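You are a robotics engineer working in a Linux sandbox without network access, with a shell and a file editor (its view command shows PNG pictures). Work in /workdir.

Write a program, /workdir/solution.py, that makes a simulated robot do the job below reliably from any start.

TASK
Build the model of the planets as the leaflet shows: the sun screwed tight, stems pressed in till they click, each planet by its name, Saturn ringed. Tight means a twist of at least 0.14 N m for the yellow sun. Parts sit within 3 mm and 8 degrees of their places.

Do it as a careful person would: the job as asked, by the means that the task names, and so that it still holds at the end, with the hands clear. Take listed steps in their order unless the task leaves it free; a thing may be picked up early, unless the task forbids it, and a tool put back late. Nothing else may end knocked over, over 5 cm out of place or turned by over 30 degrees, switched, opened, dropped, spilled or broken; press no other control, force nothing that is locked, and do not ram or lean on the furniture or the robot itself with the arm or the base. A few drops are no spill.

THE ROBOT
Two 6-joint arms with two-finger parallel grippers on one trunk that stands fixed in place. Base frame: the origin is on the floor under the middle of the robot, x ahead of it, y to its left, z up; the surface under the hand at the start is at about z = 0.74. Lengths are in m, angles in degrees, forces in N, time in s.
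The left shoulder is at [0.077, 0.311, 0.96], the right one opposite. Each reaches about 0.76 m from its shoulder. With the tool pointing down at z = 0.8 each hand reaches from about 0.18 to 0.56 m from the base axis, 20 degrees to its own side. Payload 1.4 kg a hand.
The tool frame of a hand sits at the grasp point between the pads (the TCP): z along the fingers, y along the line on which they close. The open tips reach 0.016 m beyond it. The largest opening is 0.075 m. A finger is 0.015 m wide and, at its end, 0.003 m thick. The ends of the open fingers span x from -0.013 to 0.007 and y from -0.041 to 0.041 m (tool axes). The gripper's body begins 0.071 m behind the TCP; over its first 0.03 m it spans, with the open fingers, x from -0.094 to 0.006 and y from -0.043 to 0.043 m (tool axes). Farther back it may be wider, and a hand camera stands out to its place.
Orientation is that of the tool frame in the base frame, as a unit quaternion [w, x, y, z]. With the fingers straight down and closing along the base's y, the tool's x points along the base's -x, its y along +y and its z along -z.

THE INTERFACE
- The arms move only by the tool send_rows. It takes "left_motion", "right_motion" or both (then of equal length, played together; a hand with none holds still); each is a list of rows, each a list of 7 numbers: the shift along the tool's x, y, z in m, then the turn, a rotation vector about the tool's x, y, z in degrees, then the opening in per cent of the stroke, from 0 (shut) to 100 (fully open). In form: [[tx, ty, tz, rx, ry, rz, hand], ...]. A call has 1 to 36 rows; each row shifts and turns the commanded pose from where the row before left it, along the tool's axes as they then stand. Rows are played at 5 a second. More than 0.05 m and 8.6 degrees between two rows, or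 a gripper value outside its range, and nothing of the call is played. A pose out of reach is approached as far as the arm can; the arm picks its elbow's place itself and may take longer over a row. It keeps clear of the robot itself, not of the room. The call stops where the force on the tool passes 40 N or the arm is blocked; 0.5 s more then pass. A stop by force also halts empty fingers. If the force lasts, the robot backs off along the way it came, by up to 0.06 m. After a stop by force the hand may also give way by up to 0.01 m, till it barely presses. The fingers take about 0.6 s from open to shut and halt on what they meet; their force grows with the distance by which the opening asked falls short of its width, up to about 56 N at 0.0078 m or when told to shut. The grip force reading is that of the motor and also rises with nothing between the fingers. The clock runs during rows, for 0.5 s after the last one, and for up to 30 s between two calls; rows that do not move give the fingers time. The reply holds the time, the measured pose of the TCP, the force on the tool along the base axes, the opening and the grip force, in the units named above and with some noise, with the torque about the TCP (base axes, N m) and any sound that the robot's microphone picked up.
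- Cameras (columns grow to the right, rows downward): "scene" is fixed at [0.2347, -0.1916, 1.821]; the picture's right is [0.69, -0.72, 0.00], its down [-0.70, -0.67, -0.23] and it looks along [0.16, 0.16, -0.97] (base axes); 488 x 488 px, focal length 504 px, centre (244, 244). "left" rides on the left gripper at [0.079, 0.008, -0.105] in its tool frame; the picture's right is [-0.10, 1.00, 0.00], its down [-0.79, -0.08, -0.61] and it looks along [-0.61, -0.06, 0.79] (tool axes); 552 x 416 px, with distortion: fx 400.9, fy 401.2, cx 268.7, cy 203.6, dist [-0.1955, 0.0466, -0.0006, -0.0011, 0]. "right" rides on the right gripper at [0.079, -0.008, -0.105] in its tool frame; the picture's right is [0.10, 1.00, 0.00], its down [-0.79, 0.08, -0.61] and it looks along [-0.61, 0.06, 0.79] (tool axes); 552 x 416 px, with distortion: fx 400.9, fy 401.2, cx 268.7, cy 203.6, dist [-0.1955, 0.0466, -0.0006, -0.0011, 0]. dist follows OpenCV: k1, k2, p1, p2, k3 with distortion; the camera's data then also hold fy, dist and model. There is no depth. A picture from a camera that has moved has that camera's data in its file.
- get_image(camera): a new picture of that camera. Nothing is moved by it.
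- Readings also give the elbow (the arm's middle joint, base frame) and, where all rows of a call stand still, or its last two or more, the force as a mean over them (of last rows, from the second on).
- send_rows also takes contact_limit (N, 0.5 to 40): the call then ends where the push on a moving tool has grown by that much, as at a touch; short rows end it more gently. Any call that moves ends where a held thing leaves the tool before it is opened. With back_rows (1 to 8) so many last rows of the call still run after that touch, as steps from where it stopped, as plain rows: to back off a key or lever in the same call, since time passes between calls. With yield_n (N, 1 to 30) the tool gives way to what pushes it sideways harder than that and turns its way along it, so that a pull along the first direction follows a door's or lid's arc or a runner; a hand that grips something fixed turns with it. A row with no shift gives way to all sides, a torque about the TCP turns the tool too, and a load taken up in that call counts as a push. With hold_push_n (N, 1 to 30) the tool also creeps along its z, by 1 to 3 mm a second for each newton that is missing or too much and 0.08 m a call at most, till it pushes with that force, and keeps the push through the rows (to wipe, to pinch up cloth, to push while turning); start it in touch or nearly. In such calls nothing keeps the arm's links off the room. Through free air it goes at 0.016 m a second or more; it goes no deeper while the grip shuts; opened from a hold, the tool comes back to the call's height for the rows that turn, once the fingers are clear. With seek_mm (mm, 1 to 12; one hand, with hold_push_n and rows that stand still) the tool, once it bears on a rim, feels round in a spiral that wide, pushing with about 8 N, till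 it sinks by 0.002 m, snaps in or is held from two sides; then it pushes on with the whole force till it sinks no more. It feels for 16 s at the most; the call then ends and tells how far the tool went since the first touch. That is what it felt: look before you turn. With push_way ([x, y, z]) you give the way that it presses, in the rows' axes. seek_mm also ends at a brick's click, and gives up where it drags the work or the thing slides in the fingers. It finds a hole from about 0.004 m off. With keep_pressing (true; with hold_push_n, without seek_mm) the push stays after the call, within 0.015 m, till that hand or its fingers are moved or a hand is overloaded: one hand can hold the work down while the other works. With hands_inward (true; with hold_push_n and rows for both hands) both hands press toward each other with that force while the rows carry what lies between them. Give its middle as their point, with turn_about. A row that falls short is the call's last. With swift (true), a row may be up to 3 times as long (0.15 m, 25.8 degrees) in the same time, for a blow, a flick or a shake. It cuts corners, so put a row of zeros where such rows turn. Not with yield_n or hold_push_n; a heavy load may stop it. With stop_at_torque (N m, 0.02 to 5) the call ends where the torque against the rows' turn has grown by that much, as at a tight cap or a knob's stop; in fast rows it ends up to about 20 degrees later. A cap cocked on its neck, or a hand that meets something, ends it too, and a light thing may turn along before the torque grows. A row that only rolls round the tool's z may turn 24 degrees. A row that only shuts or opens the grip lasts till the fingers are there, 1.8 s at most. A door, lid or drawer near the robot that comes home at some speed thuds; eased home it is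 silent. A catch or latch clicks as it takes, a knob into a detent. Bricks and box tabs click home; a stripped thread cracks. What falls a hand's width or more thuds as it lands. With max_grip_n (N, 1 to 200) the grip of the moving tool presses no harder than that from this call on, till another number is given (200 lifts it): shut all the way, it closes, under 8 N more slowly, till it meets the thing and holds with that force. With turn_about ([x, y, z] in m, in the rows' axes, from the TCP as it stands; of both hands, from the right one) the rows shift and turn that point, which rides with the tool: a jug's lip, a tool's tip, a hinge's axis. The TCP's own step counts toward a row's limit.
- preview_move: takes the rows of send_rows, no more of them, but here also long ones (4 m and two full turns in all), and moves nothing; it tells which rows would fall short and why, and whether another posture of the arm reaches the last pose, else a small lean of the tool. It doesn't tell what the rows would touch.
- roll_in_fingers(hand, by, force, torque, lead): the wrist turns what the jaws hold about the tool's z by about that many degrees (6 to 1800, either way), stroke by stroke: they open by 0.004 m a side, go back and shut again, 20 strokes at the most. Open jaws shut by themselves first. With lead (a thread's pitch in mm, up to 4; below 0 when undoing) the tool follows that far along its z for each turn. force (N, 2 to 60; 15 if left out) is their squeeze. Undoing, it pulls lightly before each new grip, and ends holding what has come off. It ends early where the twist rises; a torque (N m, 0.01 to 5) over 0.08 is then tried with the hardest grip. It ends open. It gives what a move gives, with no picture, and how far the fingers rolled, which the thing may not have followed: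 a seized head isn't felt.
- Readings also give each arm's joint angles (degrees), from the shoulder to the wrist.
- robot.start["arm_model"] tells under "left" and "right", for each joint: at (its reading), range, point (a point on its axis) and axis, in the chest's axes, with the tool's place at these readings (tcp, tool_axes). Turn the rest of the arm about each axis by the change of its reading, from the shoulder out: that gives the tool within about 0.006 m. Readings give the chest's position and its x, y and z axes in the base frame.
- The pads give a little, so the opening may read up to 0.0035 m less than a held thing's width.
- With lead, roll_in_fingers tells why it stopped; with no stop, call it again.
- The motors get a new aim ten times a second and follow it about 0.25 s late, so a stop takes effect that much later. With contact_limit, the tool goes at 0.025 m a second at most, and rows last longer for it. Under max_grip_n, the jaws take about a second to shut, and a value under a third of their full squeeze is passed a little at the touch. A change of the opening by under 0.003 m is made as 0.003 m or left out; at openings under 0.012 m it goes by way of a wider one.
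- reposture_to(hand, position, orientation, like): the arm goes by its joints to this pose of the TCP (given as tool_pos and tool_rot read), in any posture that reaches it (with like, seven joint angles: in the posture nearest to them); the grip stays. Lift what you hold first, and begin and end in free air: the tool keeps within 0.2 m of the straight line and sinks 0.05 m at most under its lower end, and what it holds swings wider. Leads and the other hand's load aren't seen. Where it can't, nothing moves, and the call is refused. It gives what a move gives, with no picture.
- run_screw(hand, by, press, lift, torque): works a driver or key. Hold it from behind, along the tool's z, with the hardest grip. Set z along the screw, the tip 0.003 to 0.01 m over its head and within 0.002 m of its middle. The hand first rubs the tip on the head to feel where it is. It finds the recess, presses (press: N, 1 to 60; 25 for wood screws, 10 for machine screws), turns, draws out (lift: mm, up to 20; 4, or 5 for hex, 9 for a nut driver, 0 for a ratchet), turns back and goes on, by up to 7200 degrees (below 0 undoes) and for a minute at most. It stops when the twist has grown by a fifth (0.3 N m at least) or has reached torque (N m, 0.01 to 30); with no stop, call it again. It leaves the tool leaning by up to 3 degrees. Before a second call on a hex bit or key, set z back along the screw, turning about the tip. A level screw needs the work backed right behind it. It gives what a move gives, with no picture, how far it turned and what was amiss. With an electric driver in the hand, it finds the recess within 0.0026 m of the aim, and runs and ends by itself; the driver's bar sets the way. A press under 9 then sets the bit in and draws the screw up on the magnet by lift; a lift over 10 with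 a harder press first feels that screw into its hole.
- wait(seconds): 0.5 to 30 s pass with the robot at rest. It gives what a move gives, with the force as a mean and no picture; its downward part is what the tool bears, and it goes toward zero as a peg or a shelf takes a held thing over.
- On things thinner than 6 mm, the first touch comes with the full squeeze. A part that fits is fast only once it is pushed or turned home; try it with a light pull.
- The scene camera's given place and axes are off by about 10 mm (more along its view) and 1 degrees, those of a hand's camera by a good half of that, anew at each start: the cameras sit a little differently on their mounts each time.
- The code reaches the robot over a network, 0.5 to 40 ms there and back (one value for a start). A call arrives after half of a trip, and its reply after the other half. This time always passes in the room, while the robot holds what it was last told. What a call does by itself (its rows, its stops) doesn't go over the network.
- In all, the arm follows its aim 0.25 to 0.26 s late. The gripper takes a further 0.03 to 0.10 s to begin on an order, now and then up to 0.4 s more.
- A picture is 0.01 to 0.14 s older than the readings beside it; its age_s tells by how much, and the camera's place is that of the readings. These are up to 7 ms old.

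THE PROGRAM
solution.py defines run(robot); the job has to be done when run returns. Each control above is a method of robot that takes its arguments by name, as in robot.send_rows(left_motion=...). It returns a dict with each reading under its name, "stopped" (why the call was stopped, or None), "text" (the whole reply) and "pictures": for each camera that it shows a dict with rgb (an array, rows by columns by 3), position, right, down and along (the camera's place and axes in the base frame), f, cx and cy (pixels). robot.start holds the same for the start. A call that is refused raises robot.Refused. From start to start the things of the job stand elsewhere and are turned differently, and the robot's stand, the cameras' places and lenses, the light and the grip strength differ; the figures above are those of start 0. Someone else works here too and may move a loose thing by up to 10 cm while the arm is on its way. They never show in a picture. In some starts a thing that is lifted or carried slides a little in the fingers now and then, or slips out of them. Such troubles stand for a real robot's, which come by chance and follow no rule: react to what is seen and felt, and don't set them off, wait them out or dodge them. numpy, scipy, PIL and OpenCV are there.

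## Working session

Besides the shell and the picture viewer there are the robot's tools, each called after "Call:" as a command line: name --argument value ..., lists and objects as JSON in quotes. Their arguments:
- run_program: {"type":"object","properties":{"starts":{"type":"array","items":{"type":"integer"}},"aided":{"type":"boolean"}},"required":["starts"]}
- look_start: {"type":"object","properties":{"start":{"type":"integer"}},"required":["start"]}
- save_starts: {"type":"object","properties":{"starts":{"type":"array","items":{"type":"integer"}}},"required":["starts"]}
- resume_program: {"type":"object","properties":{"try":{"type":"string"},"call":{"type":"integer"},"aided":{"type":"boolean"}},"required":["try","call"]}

Start 0 reads:
t: 0.0
left_tool_pos: [0.2619, 0.4623, 0.9627]
left_tool_rot: [-0.001, 0.0, 1.0, 0.004]
left_ft_force: [0.3, -0.2, -0.5]
left_ft_torque: [0.01, 0.0, -0.03]
left_finger_gap: 0.075
left_gripper_force: 0.0
left_joint angles: [-33.1, 4.9, 0.0, 103.4, 71.5, 90.5, -33.1]
left_elbow: [0.096, 0.3231, 1.223]
right_tool_pos: [0.2615, -0.4611, 1.0126]
right_tool_rot: [0.001, 0.002, 1.0, -0.007]
right_ft_force: [0.1, 0.4, 0.3]
right_ft_torque: [-0.05, 0.0, -0.01]
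right_finger_gap: 0.075
right_gripper_force: 0.1
right_joint angles: [-32.9, 4.5, 0.0, 92.5, 82.5, 90.6, -32.7]
right_elbow: [0.0941, -0.322, 1.2229]
chest position: [0.0001, -0.0002, 0.9599]
chest axes: [[1.0, -0.0002, 0.0], [0.0002, 1.0, 0.0], [0.0, 0.0, 1.0]]
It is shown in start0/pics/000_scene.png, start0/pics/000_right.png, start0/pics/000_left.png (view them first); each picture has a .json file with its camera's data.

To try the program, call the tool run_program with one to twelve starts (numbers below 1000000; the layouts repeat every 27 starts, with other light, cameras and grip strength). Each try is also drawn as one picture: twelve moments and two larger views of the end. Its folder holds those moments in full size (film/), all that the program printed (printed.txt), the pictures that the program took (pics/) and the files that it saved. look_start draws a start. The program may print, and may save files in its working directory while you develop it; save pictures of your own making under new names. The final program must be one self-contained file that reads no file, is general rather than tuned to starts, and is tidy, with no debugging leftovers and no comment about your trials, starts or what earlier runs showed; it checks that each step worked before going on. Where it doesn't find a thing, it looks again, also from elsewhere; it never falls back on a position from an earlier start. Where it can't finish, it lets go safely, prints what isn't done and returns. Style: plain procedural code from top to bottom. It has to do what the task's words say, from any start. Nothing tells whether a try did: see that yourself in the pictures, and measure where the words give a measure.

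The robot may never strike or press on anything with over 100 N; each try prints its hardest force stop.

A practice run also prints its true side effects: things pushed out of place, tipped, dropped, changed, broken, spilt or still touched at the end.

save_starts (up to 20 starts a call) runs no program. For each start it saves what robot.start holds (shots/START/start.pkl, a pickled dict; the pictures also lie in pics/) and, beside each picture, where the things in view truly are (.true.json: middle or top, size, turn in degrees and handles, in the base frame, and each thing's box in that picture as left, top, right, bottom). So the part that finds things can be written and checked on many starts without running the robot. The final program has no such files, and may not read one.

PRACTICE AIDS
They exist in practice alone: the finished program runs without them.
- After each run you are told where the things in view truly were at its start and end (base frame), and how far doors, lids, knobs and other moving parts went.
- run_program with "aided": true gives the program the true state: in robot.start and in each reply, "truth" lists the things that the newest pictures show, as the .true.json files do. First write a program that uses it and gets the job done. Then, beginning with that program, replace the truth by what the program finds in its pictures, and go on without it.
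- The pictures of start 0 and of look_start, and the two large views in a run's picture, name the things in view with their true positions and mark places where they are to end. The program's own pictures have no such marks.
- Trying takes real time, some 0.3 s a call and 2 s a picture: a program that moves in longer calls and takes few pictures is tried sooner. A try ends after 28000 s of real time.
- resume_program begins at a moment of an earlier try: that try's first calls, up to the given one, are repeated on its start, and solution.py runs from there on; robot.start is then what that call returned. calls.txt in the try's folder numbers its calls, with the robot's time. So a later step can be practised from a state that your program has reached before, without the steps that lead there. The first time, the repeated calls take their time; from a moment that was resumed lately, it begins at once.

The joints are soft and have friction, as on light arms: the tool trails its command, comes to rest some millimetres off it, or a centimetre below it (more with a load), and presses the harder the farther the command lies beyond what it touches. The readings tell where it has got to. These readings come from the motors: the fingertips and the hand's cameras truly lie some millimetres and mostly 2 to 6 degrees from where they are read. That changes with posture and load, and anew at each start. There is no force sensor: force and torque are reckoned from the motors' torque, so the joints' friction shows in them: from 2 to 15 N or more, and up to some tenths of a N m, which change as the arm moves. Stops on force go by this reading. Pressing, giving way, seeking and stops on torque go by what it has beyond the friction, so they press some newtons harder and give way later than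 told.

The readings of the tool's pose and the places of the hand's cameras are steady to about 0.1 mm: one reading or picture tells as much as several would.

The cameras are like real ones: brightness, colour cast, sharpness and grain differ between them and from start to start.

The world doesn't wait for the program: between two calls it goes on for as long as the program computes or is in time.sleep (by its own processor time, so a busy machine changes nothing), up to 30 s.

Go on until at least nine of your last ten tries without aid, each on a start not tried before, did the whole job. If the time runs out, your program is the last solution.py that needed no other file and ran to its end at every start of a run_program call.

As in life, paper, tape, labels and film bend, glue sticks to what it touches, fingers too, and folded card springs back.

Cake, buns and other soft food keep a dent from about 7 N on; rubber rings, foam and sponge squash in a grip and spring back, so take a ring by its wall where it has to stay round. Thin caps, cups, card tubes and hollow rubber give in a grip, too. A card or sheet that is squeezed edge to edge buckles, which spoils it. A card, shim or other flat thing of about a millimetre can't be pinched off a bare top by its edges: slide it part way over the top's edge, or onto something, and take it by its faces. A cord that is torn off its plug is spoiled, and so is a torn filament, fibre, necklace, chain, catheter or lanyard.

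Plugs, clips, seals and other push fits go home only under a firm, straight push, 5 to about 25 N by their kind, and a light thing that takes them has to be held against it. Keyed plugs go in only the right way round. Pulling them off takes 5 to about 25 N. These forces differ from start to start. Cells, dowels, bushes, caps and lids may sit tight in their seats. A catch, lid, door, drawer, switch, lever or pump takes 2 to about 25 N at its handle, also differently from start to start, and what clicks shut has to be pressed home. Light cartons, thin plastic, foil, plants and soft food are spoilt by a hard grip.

```bash
cd /workdir; ls -laR . | head -50; cat start0/pics/*.json; nproc; free -g; python3 -c "import cv2, numpy, scipy; print(cv2.__version__, numpy.__version__, scipy.__version__)"
```

```text
.:
total 16
drwxr-xr-x  4 agent agent 4096 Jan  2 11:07 .
drwxr-xr-x 22 root  root  4096 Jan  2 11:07 ..
drwxr-xr-x  2 agent agent 4096 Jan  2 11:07 pics
drwxr-xr-x  3 agent agent 4096 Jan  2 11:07 start0

./pics:
total 8
drwxr-xr-x 2 agent agent 4096 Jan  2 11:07 .
drwxr-xr-x 4 agent agent 4096 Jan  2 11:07 ..

./start0:
total 12
drwxr-xr-x 3 agent agent 4096 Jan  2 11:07 .
drwxr-xr-x 4 agent agent 4096 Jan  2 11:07 ..
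drwxr-xr-x 2 agent agent 4096 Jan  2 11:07 pics

./start0/pics:
total 1028
drwxr-xr-x 2 agent agent   4096 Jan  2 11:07 .
drwxr-xr-x 3 agent agent   4096 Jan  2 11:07 ..
-rw-r--r-- 1 agent agent    278 Jan  1  1970 000_left.json
-rw-r--r-- 1 agent agent 276237 Jan  1  1970 000_left.png
-rw-r--r-- 1 agent agent    280 Jan  1  1970 000_right.json
-rw-r--r-- 1 agent agent 322649 Jan  1  1970 000_right.png
-rw-r--r-- 1 agent agent    197 Jan  1  1970 000_scene.json
-rw-r--r-- 1 agent agent 426772 Jan  1  1970 000_scene.png
{"position": [0.1837, 0.468, 1.0668], "right": [0.0974, 0.9952, 0.0085], "down": [0.7885, -0.0825, 0.6096], "along": [0.6073, -0.0527, -0.7927], "f": 400.9, "cx": 268.7, "cy": 203.6, "fy": 401.2, "dist": [-0.1955, 0.0466, -0.0006, -0.0011, 0], "model": "radial", "age_s": 0.048}{"position": [0.1816, -0.4665, 1.1174], "right": [-0.0938, 0.9955, -0.0138], "down": [0.7864, 0.0826, 0.6122], "along": [0.6106, 0.0465, -0.7906], "f": 400.9, "cx": 268.7, "cy": 203.6, "fy": 401.2, "dist": [-0.1955, 0.0466, -0.0006, -0.0011, 0], "model": "radial", "age_s": 0.031}{"position": [0.2347, -0.1916, 1.821], "right": [0.6912, -0.7227, 0.0], "down": [-0.7037, -0.673, -0.2278], "along": [0.1646, 0.1574, -0.9737], "f": 503.6, "cx": 244.0, "cy": 244.0, "age_s": 0.066}2
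               total        used        free      shared  buff/cache   available
Mem:               3           0           3           0           0           3
Swap:              0           0           0
4.12.0 2.3.5 1.16.1
```

View /workdir/start0/pics/000_scene.png

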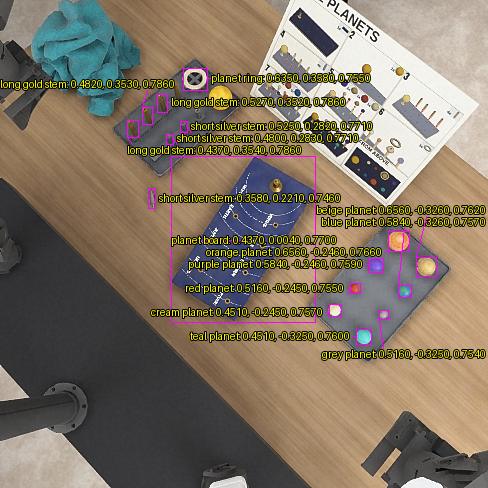

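View /workdir/start0/pics/000_right.png

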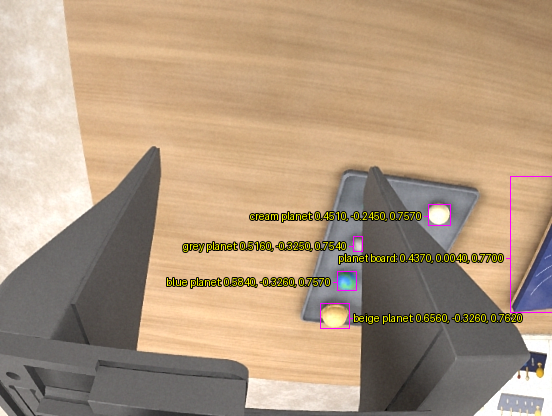

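View /workdir/start0/pics/000_left.png

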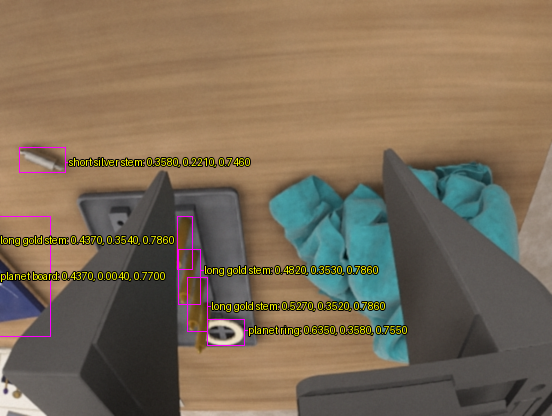

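Call:
save_starts --starts '[0,1,2,3,4,5,6,7,8,9,10,11,12,13,14,15,16,17,18,19]'

```text
shots/0: start.pkl, pics/000_scene.true.json, pics/000_right.true.json, pics/000_left.true.json
shots/1: start.pkl, pics/000_scene.true.json, pics/000_right.true.json, pics/000_left.true.json
shots/2: start.pkl, pics/000_scene.true.json, pics/000_right.true.json, pics/000_left.true.json
shots/3: start.pkl, pics/000_scene.true.json, pics/000_right.true.json, pics/000_left.true.json
shots/4: start.pkl, pics/000_scene.true.json, pics/000_right.true.json, pics/000_left.true.json
shots/5: start.pkl, pics/000_scene.true.json, pics/000_right.true.json, pics/000_left.true.json
shots/6: start.pkl, pics/000_scene.true.json, pics/000_right.true.json, pics/000_left.true.json
shots/7: start.pkl, pics/000_scene.true.json, pics/000_right.true.json, pics/000_left.true.json
shots/8: start.pkl, pics/000_scene.true.json, pics/000_right.true.json, pics/000_left.true.json
shots/9: start.pkl, pics/000_scene.true.json, pics/000_right.true.json, pics/000_left.true.json
shots/10: start.pkl, pics/000_scene.true.json, pics/000_right.true.json, pics/000_left.true.json
shots/11: start.pkl, pics/000_scene.true.json, pics/000_right.true.json, pics/000_left.true.json
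shots/12: start.pkl, pics/000_scene.true.json, pics/000_right.true.json, pics/000_left.true.json
shots/13: start.pkl, pics/000_scene.true.json, pics/000_right.true.json, pics/000_left.true.json
shots/14: start.pkl, pics/000_scene.true.json, pics/000_right.true.json, pics/000_left.true.json
shots/15: start.pkl, pics/000_scene.true.json, pics/000_right.true.json, pics/000_left.true.json
shots/16: start.pkl, pics/000_scene.true.json, pics/000_right.true.json, pics/000_left.true.json
shots/17: start.pkl, pics/000_scene.true.json, pics/000_right.true.json, pics/000_left.true.json
shots/18: start.pkl, pics/000_scene.true.json, pics/000_right.true.json, pics/000_left.true.json
shots/19: start.pkl, pics/000_scene.true.json, pics/000_right.true.json, pics/000_left.true.json
```

Call:
save_starts --starts '[20,21,22,23,24,25,26,27,28,29,30,31,32,33,34,35,36,37,38,39]'

```text
shots/20: start.pkl, pics/000_scene.true.json, pics/000_right.true.json, pics/000_left.true.json
shots/21: start.pkl, pics/000_scene.true.json, pics/000_right.true.json, pics/000_left.true.json
shots/22: start.pkl, pics/000_scene.true.json, pics/000_right.true.json, pics/000_left.true.json
shots/23: start.pkl, pics/000_scene.true.json, pics/000_right.true.json, pics/000_left.true.json
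shots/24: start.pkl, pics/000_scene.true.json, pics/000_right.true.json, pics/000_left.true.json
shots/25: start.pkl, pics/000_scene.true.json, pics/000_right.true.json, pics/000_left.true.json
shots/26: start.pkl, pics/000_scene.true.json, pics/000_right.true.json, pics/000_left.true.json
shots/27: start.pkl, pics/000_scene.true.json, pics/000_right.true.json, pics/000_left.true.json
shots/28: start.pkl, pics/000_scene.true.json, pics/000_right.true.json, pics/000_left.true.json
shots/29: start.pkl, pics/000_scene.true.json, pics/000_right.true.json, pics/000_left.true.json
shots/30: start.pkl, pics/000_scene.true.json, pics/000_right.true.json, pics/000_left.true.json
shots/31: start.pkl, pics/000_scene.true.json, pics/000_right.true.json, pics/000_left.true.json
shots/32: start.pkl, pics/000_scene.true.json, pics/000_right.true.json, pics/000_left.true.json
shots/33: start.pkl, pics/000_scene.true.json, pics/000_right.true.json, pics/000_left.true.json
shots/34: start.pkl, pics/000_scene.true.json, pics/000_right.true.json, pics/000_left.true.json
shots/35: start.pkl, pics/000_scene.true.json, pics/000_right.true.json, pics/000_left.true.json
shots/36: start.pkl, pics/000_scene.true.json, pics/000_right.true.json, pics/000_left.true.json
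shots/37: start.pkl, pics/000_scene.true.json, pics/000_right.true.json, pics/000_left.true.json
shots/38: start.pkl, pics/000_scene.true.json, pics/000_right.true.json, pics/000_left.true.json
shots/39: start.pkl, pics/000_scene.true.json, pics/000_right.true.json, pics/000_left.true.json
```

Call:
look_start --start 1

```text
t: 0.0
left_tool_pos: [0.2757, 0.4428, 0.9625]
left_tool_rot: [-0.004, -0.001, 1.0, 0.004]
left_ft_force: [1.2, -0.3, -0.4]
left_ft_torque: [0.02, -0.01, -0.02]
left_finger_gap: 0.075
left_gripper_force: 0.1
left_joint angles: [-28.5, 5.6, 0.0, 102.8, 71.8, 90.6, -28.4]
left_elbow: [0.1003, 0.3221, 1.223]
right_tool_pos: [0.2462, -0.4804, 1.0045]
right_tool_rot: [0.001, 0.001, 1.0, -0.005]
right_ft_force: [-1.3, 0.0, 0.5]
right_ft_torque: [-0.02, -0.03, -0.02]
right_finger_gap: 0.075
right_gripper_force: 0.0
right_joint angles: [-37.8, 4.2, 0.0, 94.7, 80.7, 90.4, -37.7]
right_elbow: [0.091, -0.3241, 1.2228]
chest position: [-0.0002, 0.0, 0.9598]
chest axes: [[1.0, -0.0002, 0.0], [0.0002, 1.0, 0.0], [0.0, 0.0, 1.0]]
pictures: runs/003_start1/pics/000_scene.png, runs/003_start1/pics/000_right.png, runs/003_start1/pics/000_left.png
```

```bash
cd /workdir; ls shots/0 shots/0/pics; cat shots/0/pics/000_scene.true.json; echo; python3 -c "
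import pickle
d=pickle.load(open('shots/0/start.pkl','rb'))
for k,v in d.items():
    if k=='pictures':
        for c,p in v.items(): print(c,{a:(b if a!='rgb' else b.shape) for a,b in p.items()})
    else: print(k,':',v)
"
```

```text
shots/0:
pics
start.pkl

shots/0/pics:
000_left.json
000_left.png
000_left.true.json
000_right.json
000_right.png
000_right.true.json
000_scene.json
000_scene.png
000_scene.true.json
{"time_s": 0.0, "things": [{"name": "planet board", "centre": [0.437, 0.004, 0.77], "size": [0.34, 0.16, 0.061], "yaw": -168.0, "tilt": 0, "foot_top_z": [0.74, 0.801], "box": [171, 156, 315, 322]}, {"name": "grey planet", "centre": [0.516, -0.325, 0.754], "size": [0.019, 0.019, 0.017], "yaw": -90.0, "tilt": 0, "foot_top_z": [0.745, 0.762], "box": [379, 310, 388, 319]}, {"name": "cream planet", "centre": [0.451, -0.245, 0.757], "size": [0.025, 0.025, 0.023], "yaw": -90.0, "tilt": 0, "foot_top_z": [0.745, 0.768], "box": [329, 304, 341, 316]}, {"name": "blue planet", "centre": [0.584, -0.326, 0.757], "size": [0.026, 0.026, 0.024], "yaw": -90.0, "tilt": 0, "foot_top_z": [0.745, 0.769], "box": [398, 285, 411, 297]}, {"name": "red planet", "centre": [0.516, -0.245, 0.755], "size": [0.021, 0.021, 0.019], "yaw": -90.0, "tilt": 0, "foot_top_z": [0.745, 0.764], "box": [350, 283, 360, 293]}, {"name": "orange planet", "centre": [0.656, -0.246, 0.766], "size": [0.044, 0.044, 0.043], "yaw": -90.0, "tilt": 0, "foot_top_z": [0.745, 0.788], "box": [388, 231, 409, 251]}, {"name": "planet ring", "centre": [0.635, 0.358, 0.755], "size": [0.058, 0.058, 0.004], "yaw": -92.0, "tilt": 0, "foot_top_z": [0.753, 0.757], "box": [183, 68, 207, 90]}, {"name": "beige planet", "centre": [0.656, -0.326, 0.762], "size": [0.042, 0.042, 0.035], "yaw": -90.0, "tilt": 0, "foot_top_z": [0.745, 0.78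], "box": [416, 257, 436, 276]}, {"name": "teal planet", "centre": [0.451, -0.325, 0.76], "size": [0.031, 0.031, 0.03], "yaw": -90.0, "tilt": 0, "foot_top_z": [0.745, 0.775], "box": [356, 329, 371, 344]}, {"name": "purple planet", "centre": [0.584, -0.246, 0.759], "size": [0.03, 0.03, 0.029], "yaw": -90.0, "tilt": 0, "foot_top_z": [0.745, 0.774], "box": [369, 258, 383, 272]}, {"name": "short silver stem", "centre": [0.358, 0.221, 0.746], "size": [0.012, 0.012, 0.048], "yaw": 57.0, "tilt": 90, "foot_top_z": [0.74, 0.752], "box": [148, 188, 155, 208]}, {"name": "long gold stem", "centre": [0.437, 0.354, 0.786], "size": [0.012, 0.012, 0.078], "yaw": -92.0, "tilt": 0, "foot_top_z": [0.747, 0.825], "box": [127, 120, 138, 137]}, {"name": "short silver stem", "centre": [0.48, 0.283, 0.771], "size": [0.012, 0.012, 0.048], "yaw": -92.0, "tilt": 0, "foot_top_z": [0.747, 0.795], "box": [166, 134, 173, 144]}, {"name": "long gold stem", "centre": [0.482, 0.353, 0.786], "size": [0.012, 0.012, 0.078], "yaw": -92.0, "tilt": 0, "foot_top_z": [0.747, 0.825], "box": [142, 107, 152, 124]}, {"name": "short silver stem", "centre": [0.525, 0.282, 0.771], "size": [0.012, 0.012, 0.048], "yaw": -92.0, "tilt": 0, "foot_top_z": [0.747, 0.795], "box": [180, 121, 187, 132]}, {"name": "long gold stem", "centre": [0.527, 0.352, 0.786], "size": [0.012, 0.012, 0.078], "yaw": -92.0, "tilt": 0, "foot_top_z": [0.747, 0.825], "box": [157, 94, 167, 112]}]}
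stopped : None
text : t: 0.0
left_tool_pos: [0.2619, 0.4623, 0.9627]
left_tool_rot: [-0.001, 0.0, 1.0, 0.004]
left_ft_force: [0.3, -0.2, -0.5]
left_ft_torque: [0.01, 0.0, -0.03]
left_finger_gap: 0.075
left_gripper_force: 0.0
left_joint angles: [-33.1, 4.9, 0.0, 103.4, 71.5, 90.5, -33.1]
left_elbow: [0.096, 0.3231, 1.223]
right_tool_pos: [0.2615, -0.4611, 1.0126]
right_tool_rot: [0.001, 0.002, 1.0, -0.007]
right_ft_force: [0.1, 0.4, 0.3]
right_ft_torque: [-0.05, 0.0, -0.01]
right_finger_gap: 0.075
right_gripper_force: 0.1
right_joint angles: [-32.9, 4.5, 0.0, 92.5, 82.5, 90.6, -32.7]
right_elbow: [0.0941, -0.322, 1.2229]
chest position: [0.0001, -0.0002, 0.9599]
chest axes: [[1.0, -0.0002, 0.0], [0.0002, 1.0, 0.0], [0.0, 0.0, 1.0]]
t : 0.0
left_tool_pos : [0.2619, 0.4623, 0.9627]
left_tool_rot : [-0.001, 0.0, 1.0, 0.004]
left_ft_force : [0.3, -0.2, -0.5]
left_ft_torque : [0.01, 0.0, -0.03]
left_finger_gap : 0.075
left_gripper_force : 0.0
left_joint angles : [-33.1, 4.9, 0.0, 103.4, 71.5, 90.5, -33.1]
left_elbow : [0.096, 0.3231, 1.223]
right_tool_pos : [0.2615, -0.4611, 1.0126]
right_tool_rot : [0.001, 0.002, 1.0, -0.007]
right_ft_force : [0.1, 0.4, 0.3]
right_ft_torque : [-0.05, 0.0, -0.01]
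right_finger_gap : 0.075
right_gripper_force : 0.1
right_joint angles : [-32.9, 4.5, 0.0, 92.5, 82.5, 90.6, -32.7]
right_elbow : [0.0941, -0.322, 1.2229]
chest position : [0.0001, -0.0002, 0.9599]
chest axes : [[1.0, -0.0002, 0.0], [0.0002, 1.0, 0.0], [0.0, 0.0, 1.0]]
scene {'position': array([ 0.2347, -0.1916,  1.821 ]), 'right': array([ 0.6912, -0.7227,  0.    ]), 'down': array([-0.7037, -0.673 , -0.2278]), 'along': array([ 0.1646,  0.1574, -0.9737]), 'f': 503.6, 'cx': 244.0, 'cy': 244.0, 'age_s': 0.066, 'rgb': (488, 488, 3)}
right {'position': array([ 0.1816, -0.4665,  1.1174]), 'right': array([-0.0938,  0.9955, -0.0138]), 'down': array([0.7864, 0.0826, 0.6122]), 'along': array([ 0.6106,  0.0465, -0.7906]), 'f': 400.9, 'cx': 268.7, 'cy': 203.6, 'fy': 401.2, 'dist': array([-0.1955,  0.0466, -0.0006, -0.0011,  0.    ]), 'model': 'radial', 'age_s': 0.031, 'rgb': (416, 552, 3)}
left {'position': array([0.1837, 0.468 , 1.0668]), 'right': array([0.0974, 0.9952, 0.0085]), 'down': array([ 0.7885, -0.0825,  0.6096]), 'along': array([ 0.6073, -0.0527, -0.7927]), 'f': 400.9, 'cx': 268.7, 'cy': 203.6, 'fy': 401.2, 'dist': array([-0.1955,  0.0466, -0.0006, -0.0011,  0.    ]), 'model': 'radial', 'age_s': 0.048, 'rgb': (416, 552, 3)}
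arm_model : {'left': {'at': [-33.14, 4.89, 0.0, 103.42, 71.49, 90.51, -33.12], 'range': [[-148.0, 173.0], [-88.0, 118.0], [0.0, 0.0], [2.0, 175.0], [-88.0, 88.0], [2.0, 178.0], [-118.0, 118.0]], 'point': [[0.06, 0.3, -0.0409], [0.0768, 0.3109, 0.0], [0.0768, 0.3109, 0.0], [0.0956, 0.3232, 0.263], [0.3061, 0.4607, 0.243], [0.3394, 0.4824, 0.1692], [0.3063, 0.4611, 0.1337]], 'axis': [[0.0, 0.0, -1.0], [-0.5466, 0.8374, 0.0], [0.0, 0.0, 0.0], [-0.5466, 0.8374, 0.0], [-0.5466, 0.8374, 0.0], [0.8374, 0.5466, 0.0034], [0.002, -0.0093, 1.0]], 'slides': [False, False, False, False, False, False, False], 'tcp': [0.262, 0.4624, 0.0028], 'tool_axes': [[-1.0, -0.0004, 0.002], [-0.0004, 1.0, 0.0093], [-0.002, 0.0093, -1.0]]}, 'right': {'at': [-32.93, 4.55, 0.0, 92.46, 82.5, 90.59, -32.74], 'range': [[-148.0, 173.0], [-88.0, 118.0], [0.0, 0.0], [2.0, 175.0], [-88.0, 88.0], [2.0, 178.0], [-118.0, 118.0]], 'point': [[0.06, -0.3, -0.0409], [0.0768, -0.3109, 0.0], [0.0768, -0.3109, 0.0], [0.0944, -0.3222, 0.2632], [0.3046, -0.4584, 0.2929], [0.3383, -0.4802, 0.2192], [0.3052, -0.4592, 0.1836]], 'axis': [[0.0, 0.0, 1.0], [0.5436, 0.8393, 0.0], [0.0, 0.0, 0.0], [0.5436, 0.8393, 0.0], [0.5436, 0.8393, 0.0], [-0.8393, 0.5436, -0.0087], [0.0016, -0.0134, -0.9999]], 'slides': [False, False, False, False, False, False, False], 'tcp': [0.2614, -0.4609, 0.0525], 'tool_axes': [[-1.0, 0.0033, -0.0017], [0.0033, 0.9999, -0.0134], [0.0016, -0.0134, -0.9999]]}}
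```

View /workdir/runs/003_start1/pics/000_scene.png

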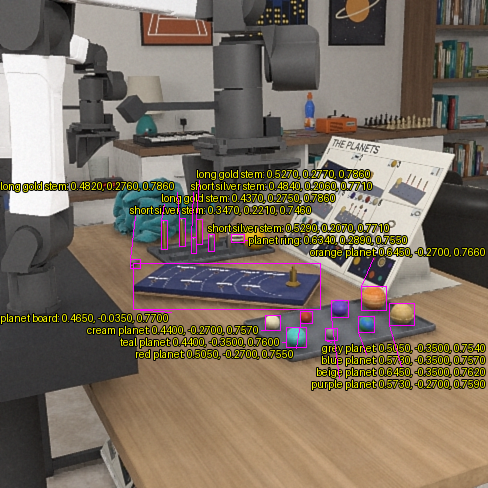

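```bash
cd /workdir; mkdir -p tmp; cat > tmp/mont.py <<'E'
import pickle,cv2,numpy as np
for k in range(0,40,12):
    ims=[]
    for s in range(k,k+12):
        if s>=40: ims.append(np.zeros((488,488,3),np.uint8)); continue
        d=pickle.load(open(f'shots/{s}/start.pkl','rb'))
        p=d['pictures']['scene']
        im=cv2.resize(p['rgb'][:,:,::-1].copy(),(488,488))
        cv2.putText(im,str(s),(5,20),0,0.7,(0,0,255),2)
        ims.append(im)
        print(s,p['rgb'].shape,p['position'],p['along'],p['f'],p.get('dist'),d['pictures']['left']['rgb'].shape,d['pictures']['left']['f'],d['pictures']['right']['f'])
    M=np.vstack([np.hstack(ims[i:i+4]) for i in range(0,12,4)])
    cv2.imwrite(f'tmp/m{k}.png',M)
E
python3 tmp/mont.py
```

```text
0 (488, 488, 3) [ 0.2347 -0.1916  1.821 ] [ 0.1646  0.1574 -0.9737] 503.6 None (416, 552, 3) 400.9 400.9
1 (488, 488, 3) [-0.0387 -1.1963  1.1649] [ 0.4149  0.8791 -0.2346] 670.4 None (416, 552, 3) 400.9 400.9
2 (488, 488, 3) [-0.4106  1.4835  1.296 ] [ 0.5128 -0.8178 -0.2612] 670.4 None (416, 552, 3) 400.9 400.9
3 (488, 488, 3) [ 0.1092 -0.8366  1.0744] [ 0.4186  0.8832 -0.2113] 555.5 None (416, 552, 3) 400.9 400.9
4 (488, 488, 3) [0.0321 1.2125 1.2425] [ 0.3375 -0.8907 -0.3045] 670.4 None (416, 552, 3) 400.9 400.9
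5 (488, 488, 3) [-0.1286  0.7618  1.1578] [ 0.6469 -0.7007 -0.3009] 441.1 None (416, 552, 3) 400.9 400.9
6 (488, 488, 3) [ 0.0816 -0.0486  2.1556] [ 0.261   0.0646 -0.9632] 531.8 None (416, 552, 3) 400.9 400.9
7 (488, 488, 3) [-0.0374 -1.1485  1.1224] [ 0.414   0.8925 -0.1788] 670.4 None (416, 552, 3) 400.9 400.9
8 (488, 488, 3) [0.0168 0.7987 1.1423] [ 0.549  -0.7706 -0.3237] 534.9 None (416, 552, 3) 400.9 400.9
9 (488, 488, 3) [-3.0000e-04 -1.0541e+00  1.1069e+00] [ 0.4162  0.8866 -0.2018] 670.4 None (416, 552, 3) 400.9 400.9
10 (488, 488, 3) [ 0.0459 -1.1438  1.1533] [ 0.3199  0.9272 -0.1948] 670.4 None (416, 552, 3) 400.9 400.9
11 (488, 488, 3) [0.2191 0.1453 1.8189] [ 0.1162 -0.1379 -0.9836] 443.8 None (416, 552, 3) 400.9 400.9
12 (488, 488, 3) [-0.1107  1.1667  1.1279] [ 0.4822 -0.8516 -0.2055] 670.4 None (416, 552, 3) 400.9 400.9
13 (488, 488, 3) [-0.1286 -1.201   1.1276] [ 0.5122  0.8322 -0.2125] 670.4 None (416, 552, 3) 400.9 400.9
14 (488, 488, 3) [-0.086   0.8491  1.1228] [ 0.6021 -0.7435 -0.291 ] 437.3 None (416, 552, 3) 400.9 400.9
15 (488, 488, 3) [0.2514 0.9733 1.1924] [ 0.3089 -0.8697 -0.385 ] 650.3 None (416, 552, 3) 400.9 400.9
16 (488, 488, 3) [-0.1146  0.7371  1.1951] [ 0.6105 -0.7073 -0.3563] 457.9 None (416, 552, 3) 400.9 400.9
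17 (488, 488, 3) [-0.0096 -1.1597  1.1459] [ 0.3791  0.9039 -0.198 ] 670.4 None (416, 552, 3) 400.9 400.9
18 (488, 488, 3) [0.1636 0.8929 1.0626] [ 0.3368 -0.9086 -0.247 ] 552.7 None (416, 552, 3) 400.9 400.9
19 (488, 488, 3) [0.2852 0.9406 1.1538] [ 0.2603 -0.9082 -0.3276] 670.4 None (416, 552, 3) 400.9 400.9
20 (488, 488, 3) [0.0163 0.8535 1.0992] [ 0.5058 -0.8143 -0.2847] 532.3 None (416, 552, 3) 400.9 400.9
21 (488, 488, 3) [-0.646  -1.821   1.4143] [ 0.5046  0.8294 -0.2399] 670.4 None (416, 552, 3) 400.9 400.9
22 (488, 488, 3) [-0.0745  1.2187  1.278 ] [ 0.4436 -0.8249 -0.3503] 670.4 None (416, 552, 3) 400.9 400.9
23 (488, 488, 3) [-0.1323 -1.106   1.1519] [ 0.4637  0.8594 -0.2154] 670.4 None (416, 552, 3) 400.9 400.9
24 (488, 488, 3) [ 0.0314 -0.8123  1.0747] [ 0.5073  0.8377 -0.2025] 632.4 None (416, 552, 3) 400.9 400.9
25 (488, 488, 3) [ 0.2627 -0.0617  1.858 ] [ 0.0789  0.1625 -0.9835] 445.5 None (416, 552, 3) 400.9 400.9
26 (488, 488, 3) [-0.2036  1.1725  1.2022] [ 0.5285 -0.8053 -0.2685] 639.6 None (416, 552, 3) 400.9 400.9
27 (488, 488, 3) [ 0.1804 -0.2391  1.7957] [ 0.222  0.206 -0.953] 501.6 None (416, 552, 3) 400.9 400.9
28 (488, 488, 3) [-0.0602 -1.6113  1.1811] [ 0.3289  0.925  -0.1903] 670.4 None (416, 552, 3) 400.9 400.9
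29 (488, 488, 3) [-0.4024  0.9816  1.2987] [ 0.6564 -0.6731 -0.3408] 618.2 None (416, 552, 3) 400.9 400.9
30 (488, 488, 3) [-0.1353  1.155   1.2176] [ 0.5187 -0.808  -0.2793] 670.4 None (416, 552, 3) 400.9 400.9
31 (488, 488, 3) [-0.3067 -1.4508  1.2924] [ 0.4484  0.8621 -0.2359] 670.4 None (416, 552, 3) 400.9 400.9
32 (488, 488, 3) [ 0.2349 -0.128   1.83  ] [ 0.1615  0.1959 -0.9672] 532.0 None (416, 552, 3) 400.9 400.9
33 (488, 488, 3) [-0.2223 -1.0696  1.1659] [ 0.5456  0.8055 -0.2313] 654.8 None (416, 552, 3) 400.9 400.9
34 (488, 488, 3) [0.2431 0.2335 1.8118] [ 0.1485 -0.1816 -0.9721] 501.5 None (416, 552, 3) 400.9 400.9
35 (488, 488, 3) [0.0355 0.8578 1.1064] [ 0.5024 -0.8289 -0.2461] 532.4 None (416, 552, 3) 400.9 400.9
36 (488, 488, 3) [-0.2284 -1.4689  1.3109] [ 0.4091  0.8781 -0.2481] 670.4 None (416, 552, 3) 400.9 400.9
37 (488, 488, 3) [-0.1812  1.1842  1.1681] [ 0.5389 -0.8    -0.2639] 670.4 None (416, 552, 3) 400.9 400.9
38 (488, 488, 3) [ 0.2299 -0.311   1.7829] [ 0.1828  0.2406 -0.9533] 515.4 None (416, 552, 3) 400.9 400.9
39 (488, 488, 3) [0.2531 0.9312 1.057 ] [ 0.257  -0.9423 -0.2145] 549.8 None (416, 552, 3) 400.9 400.9
```

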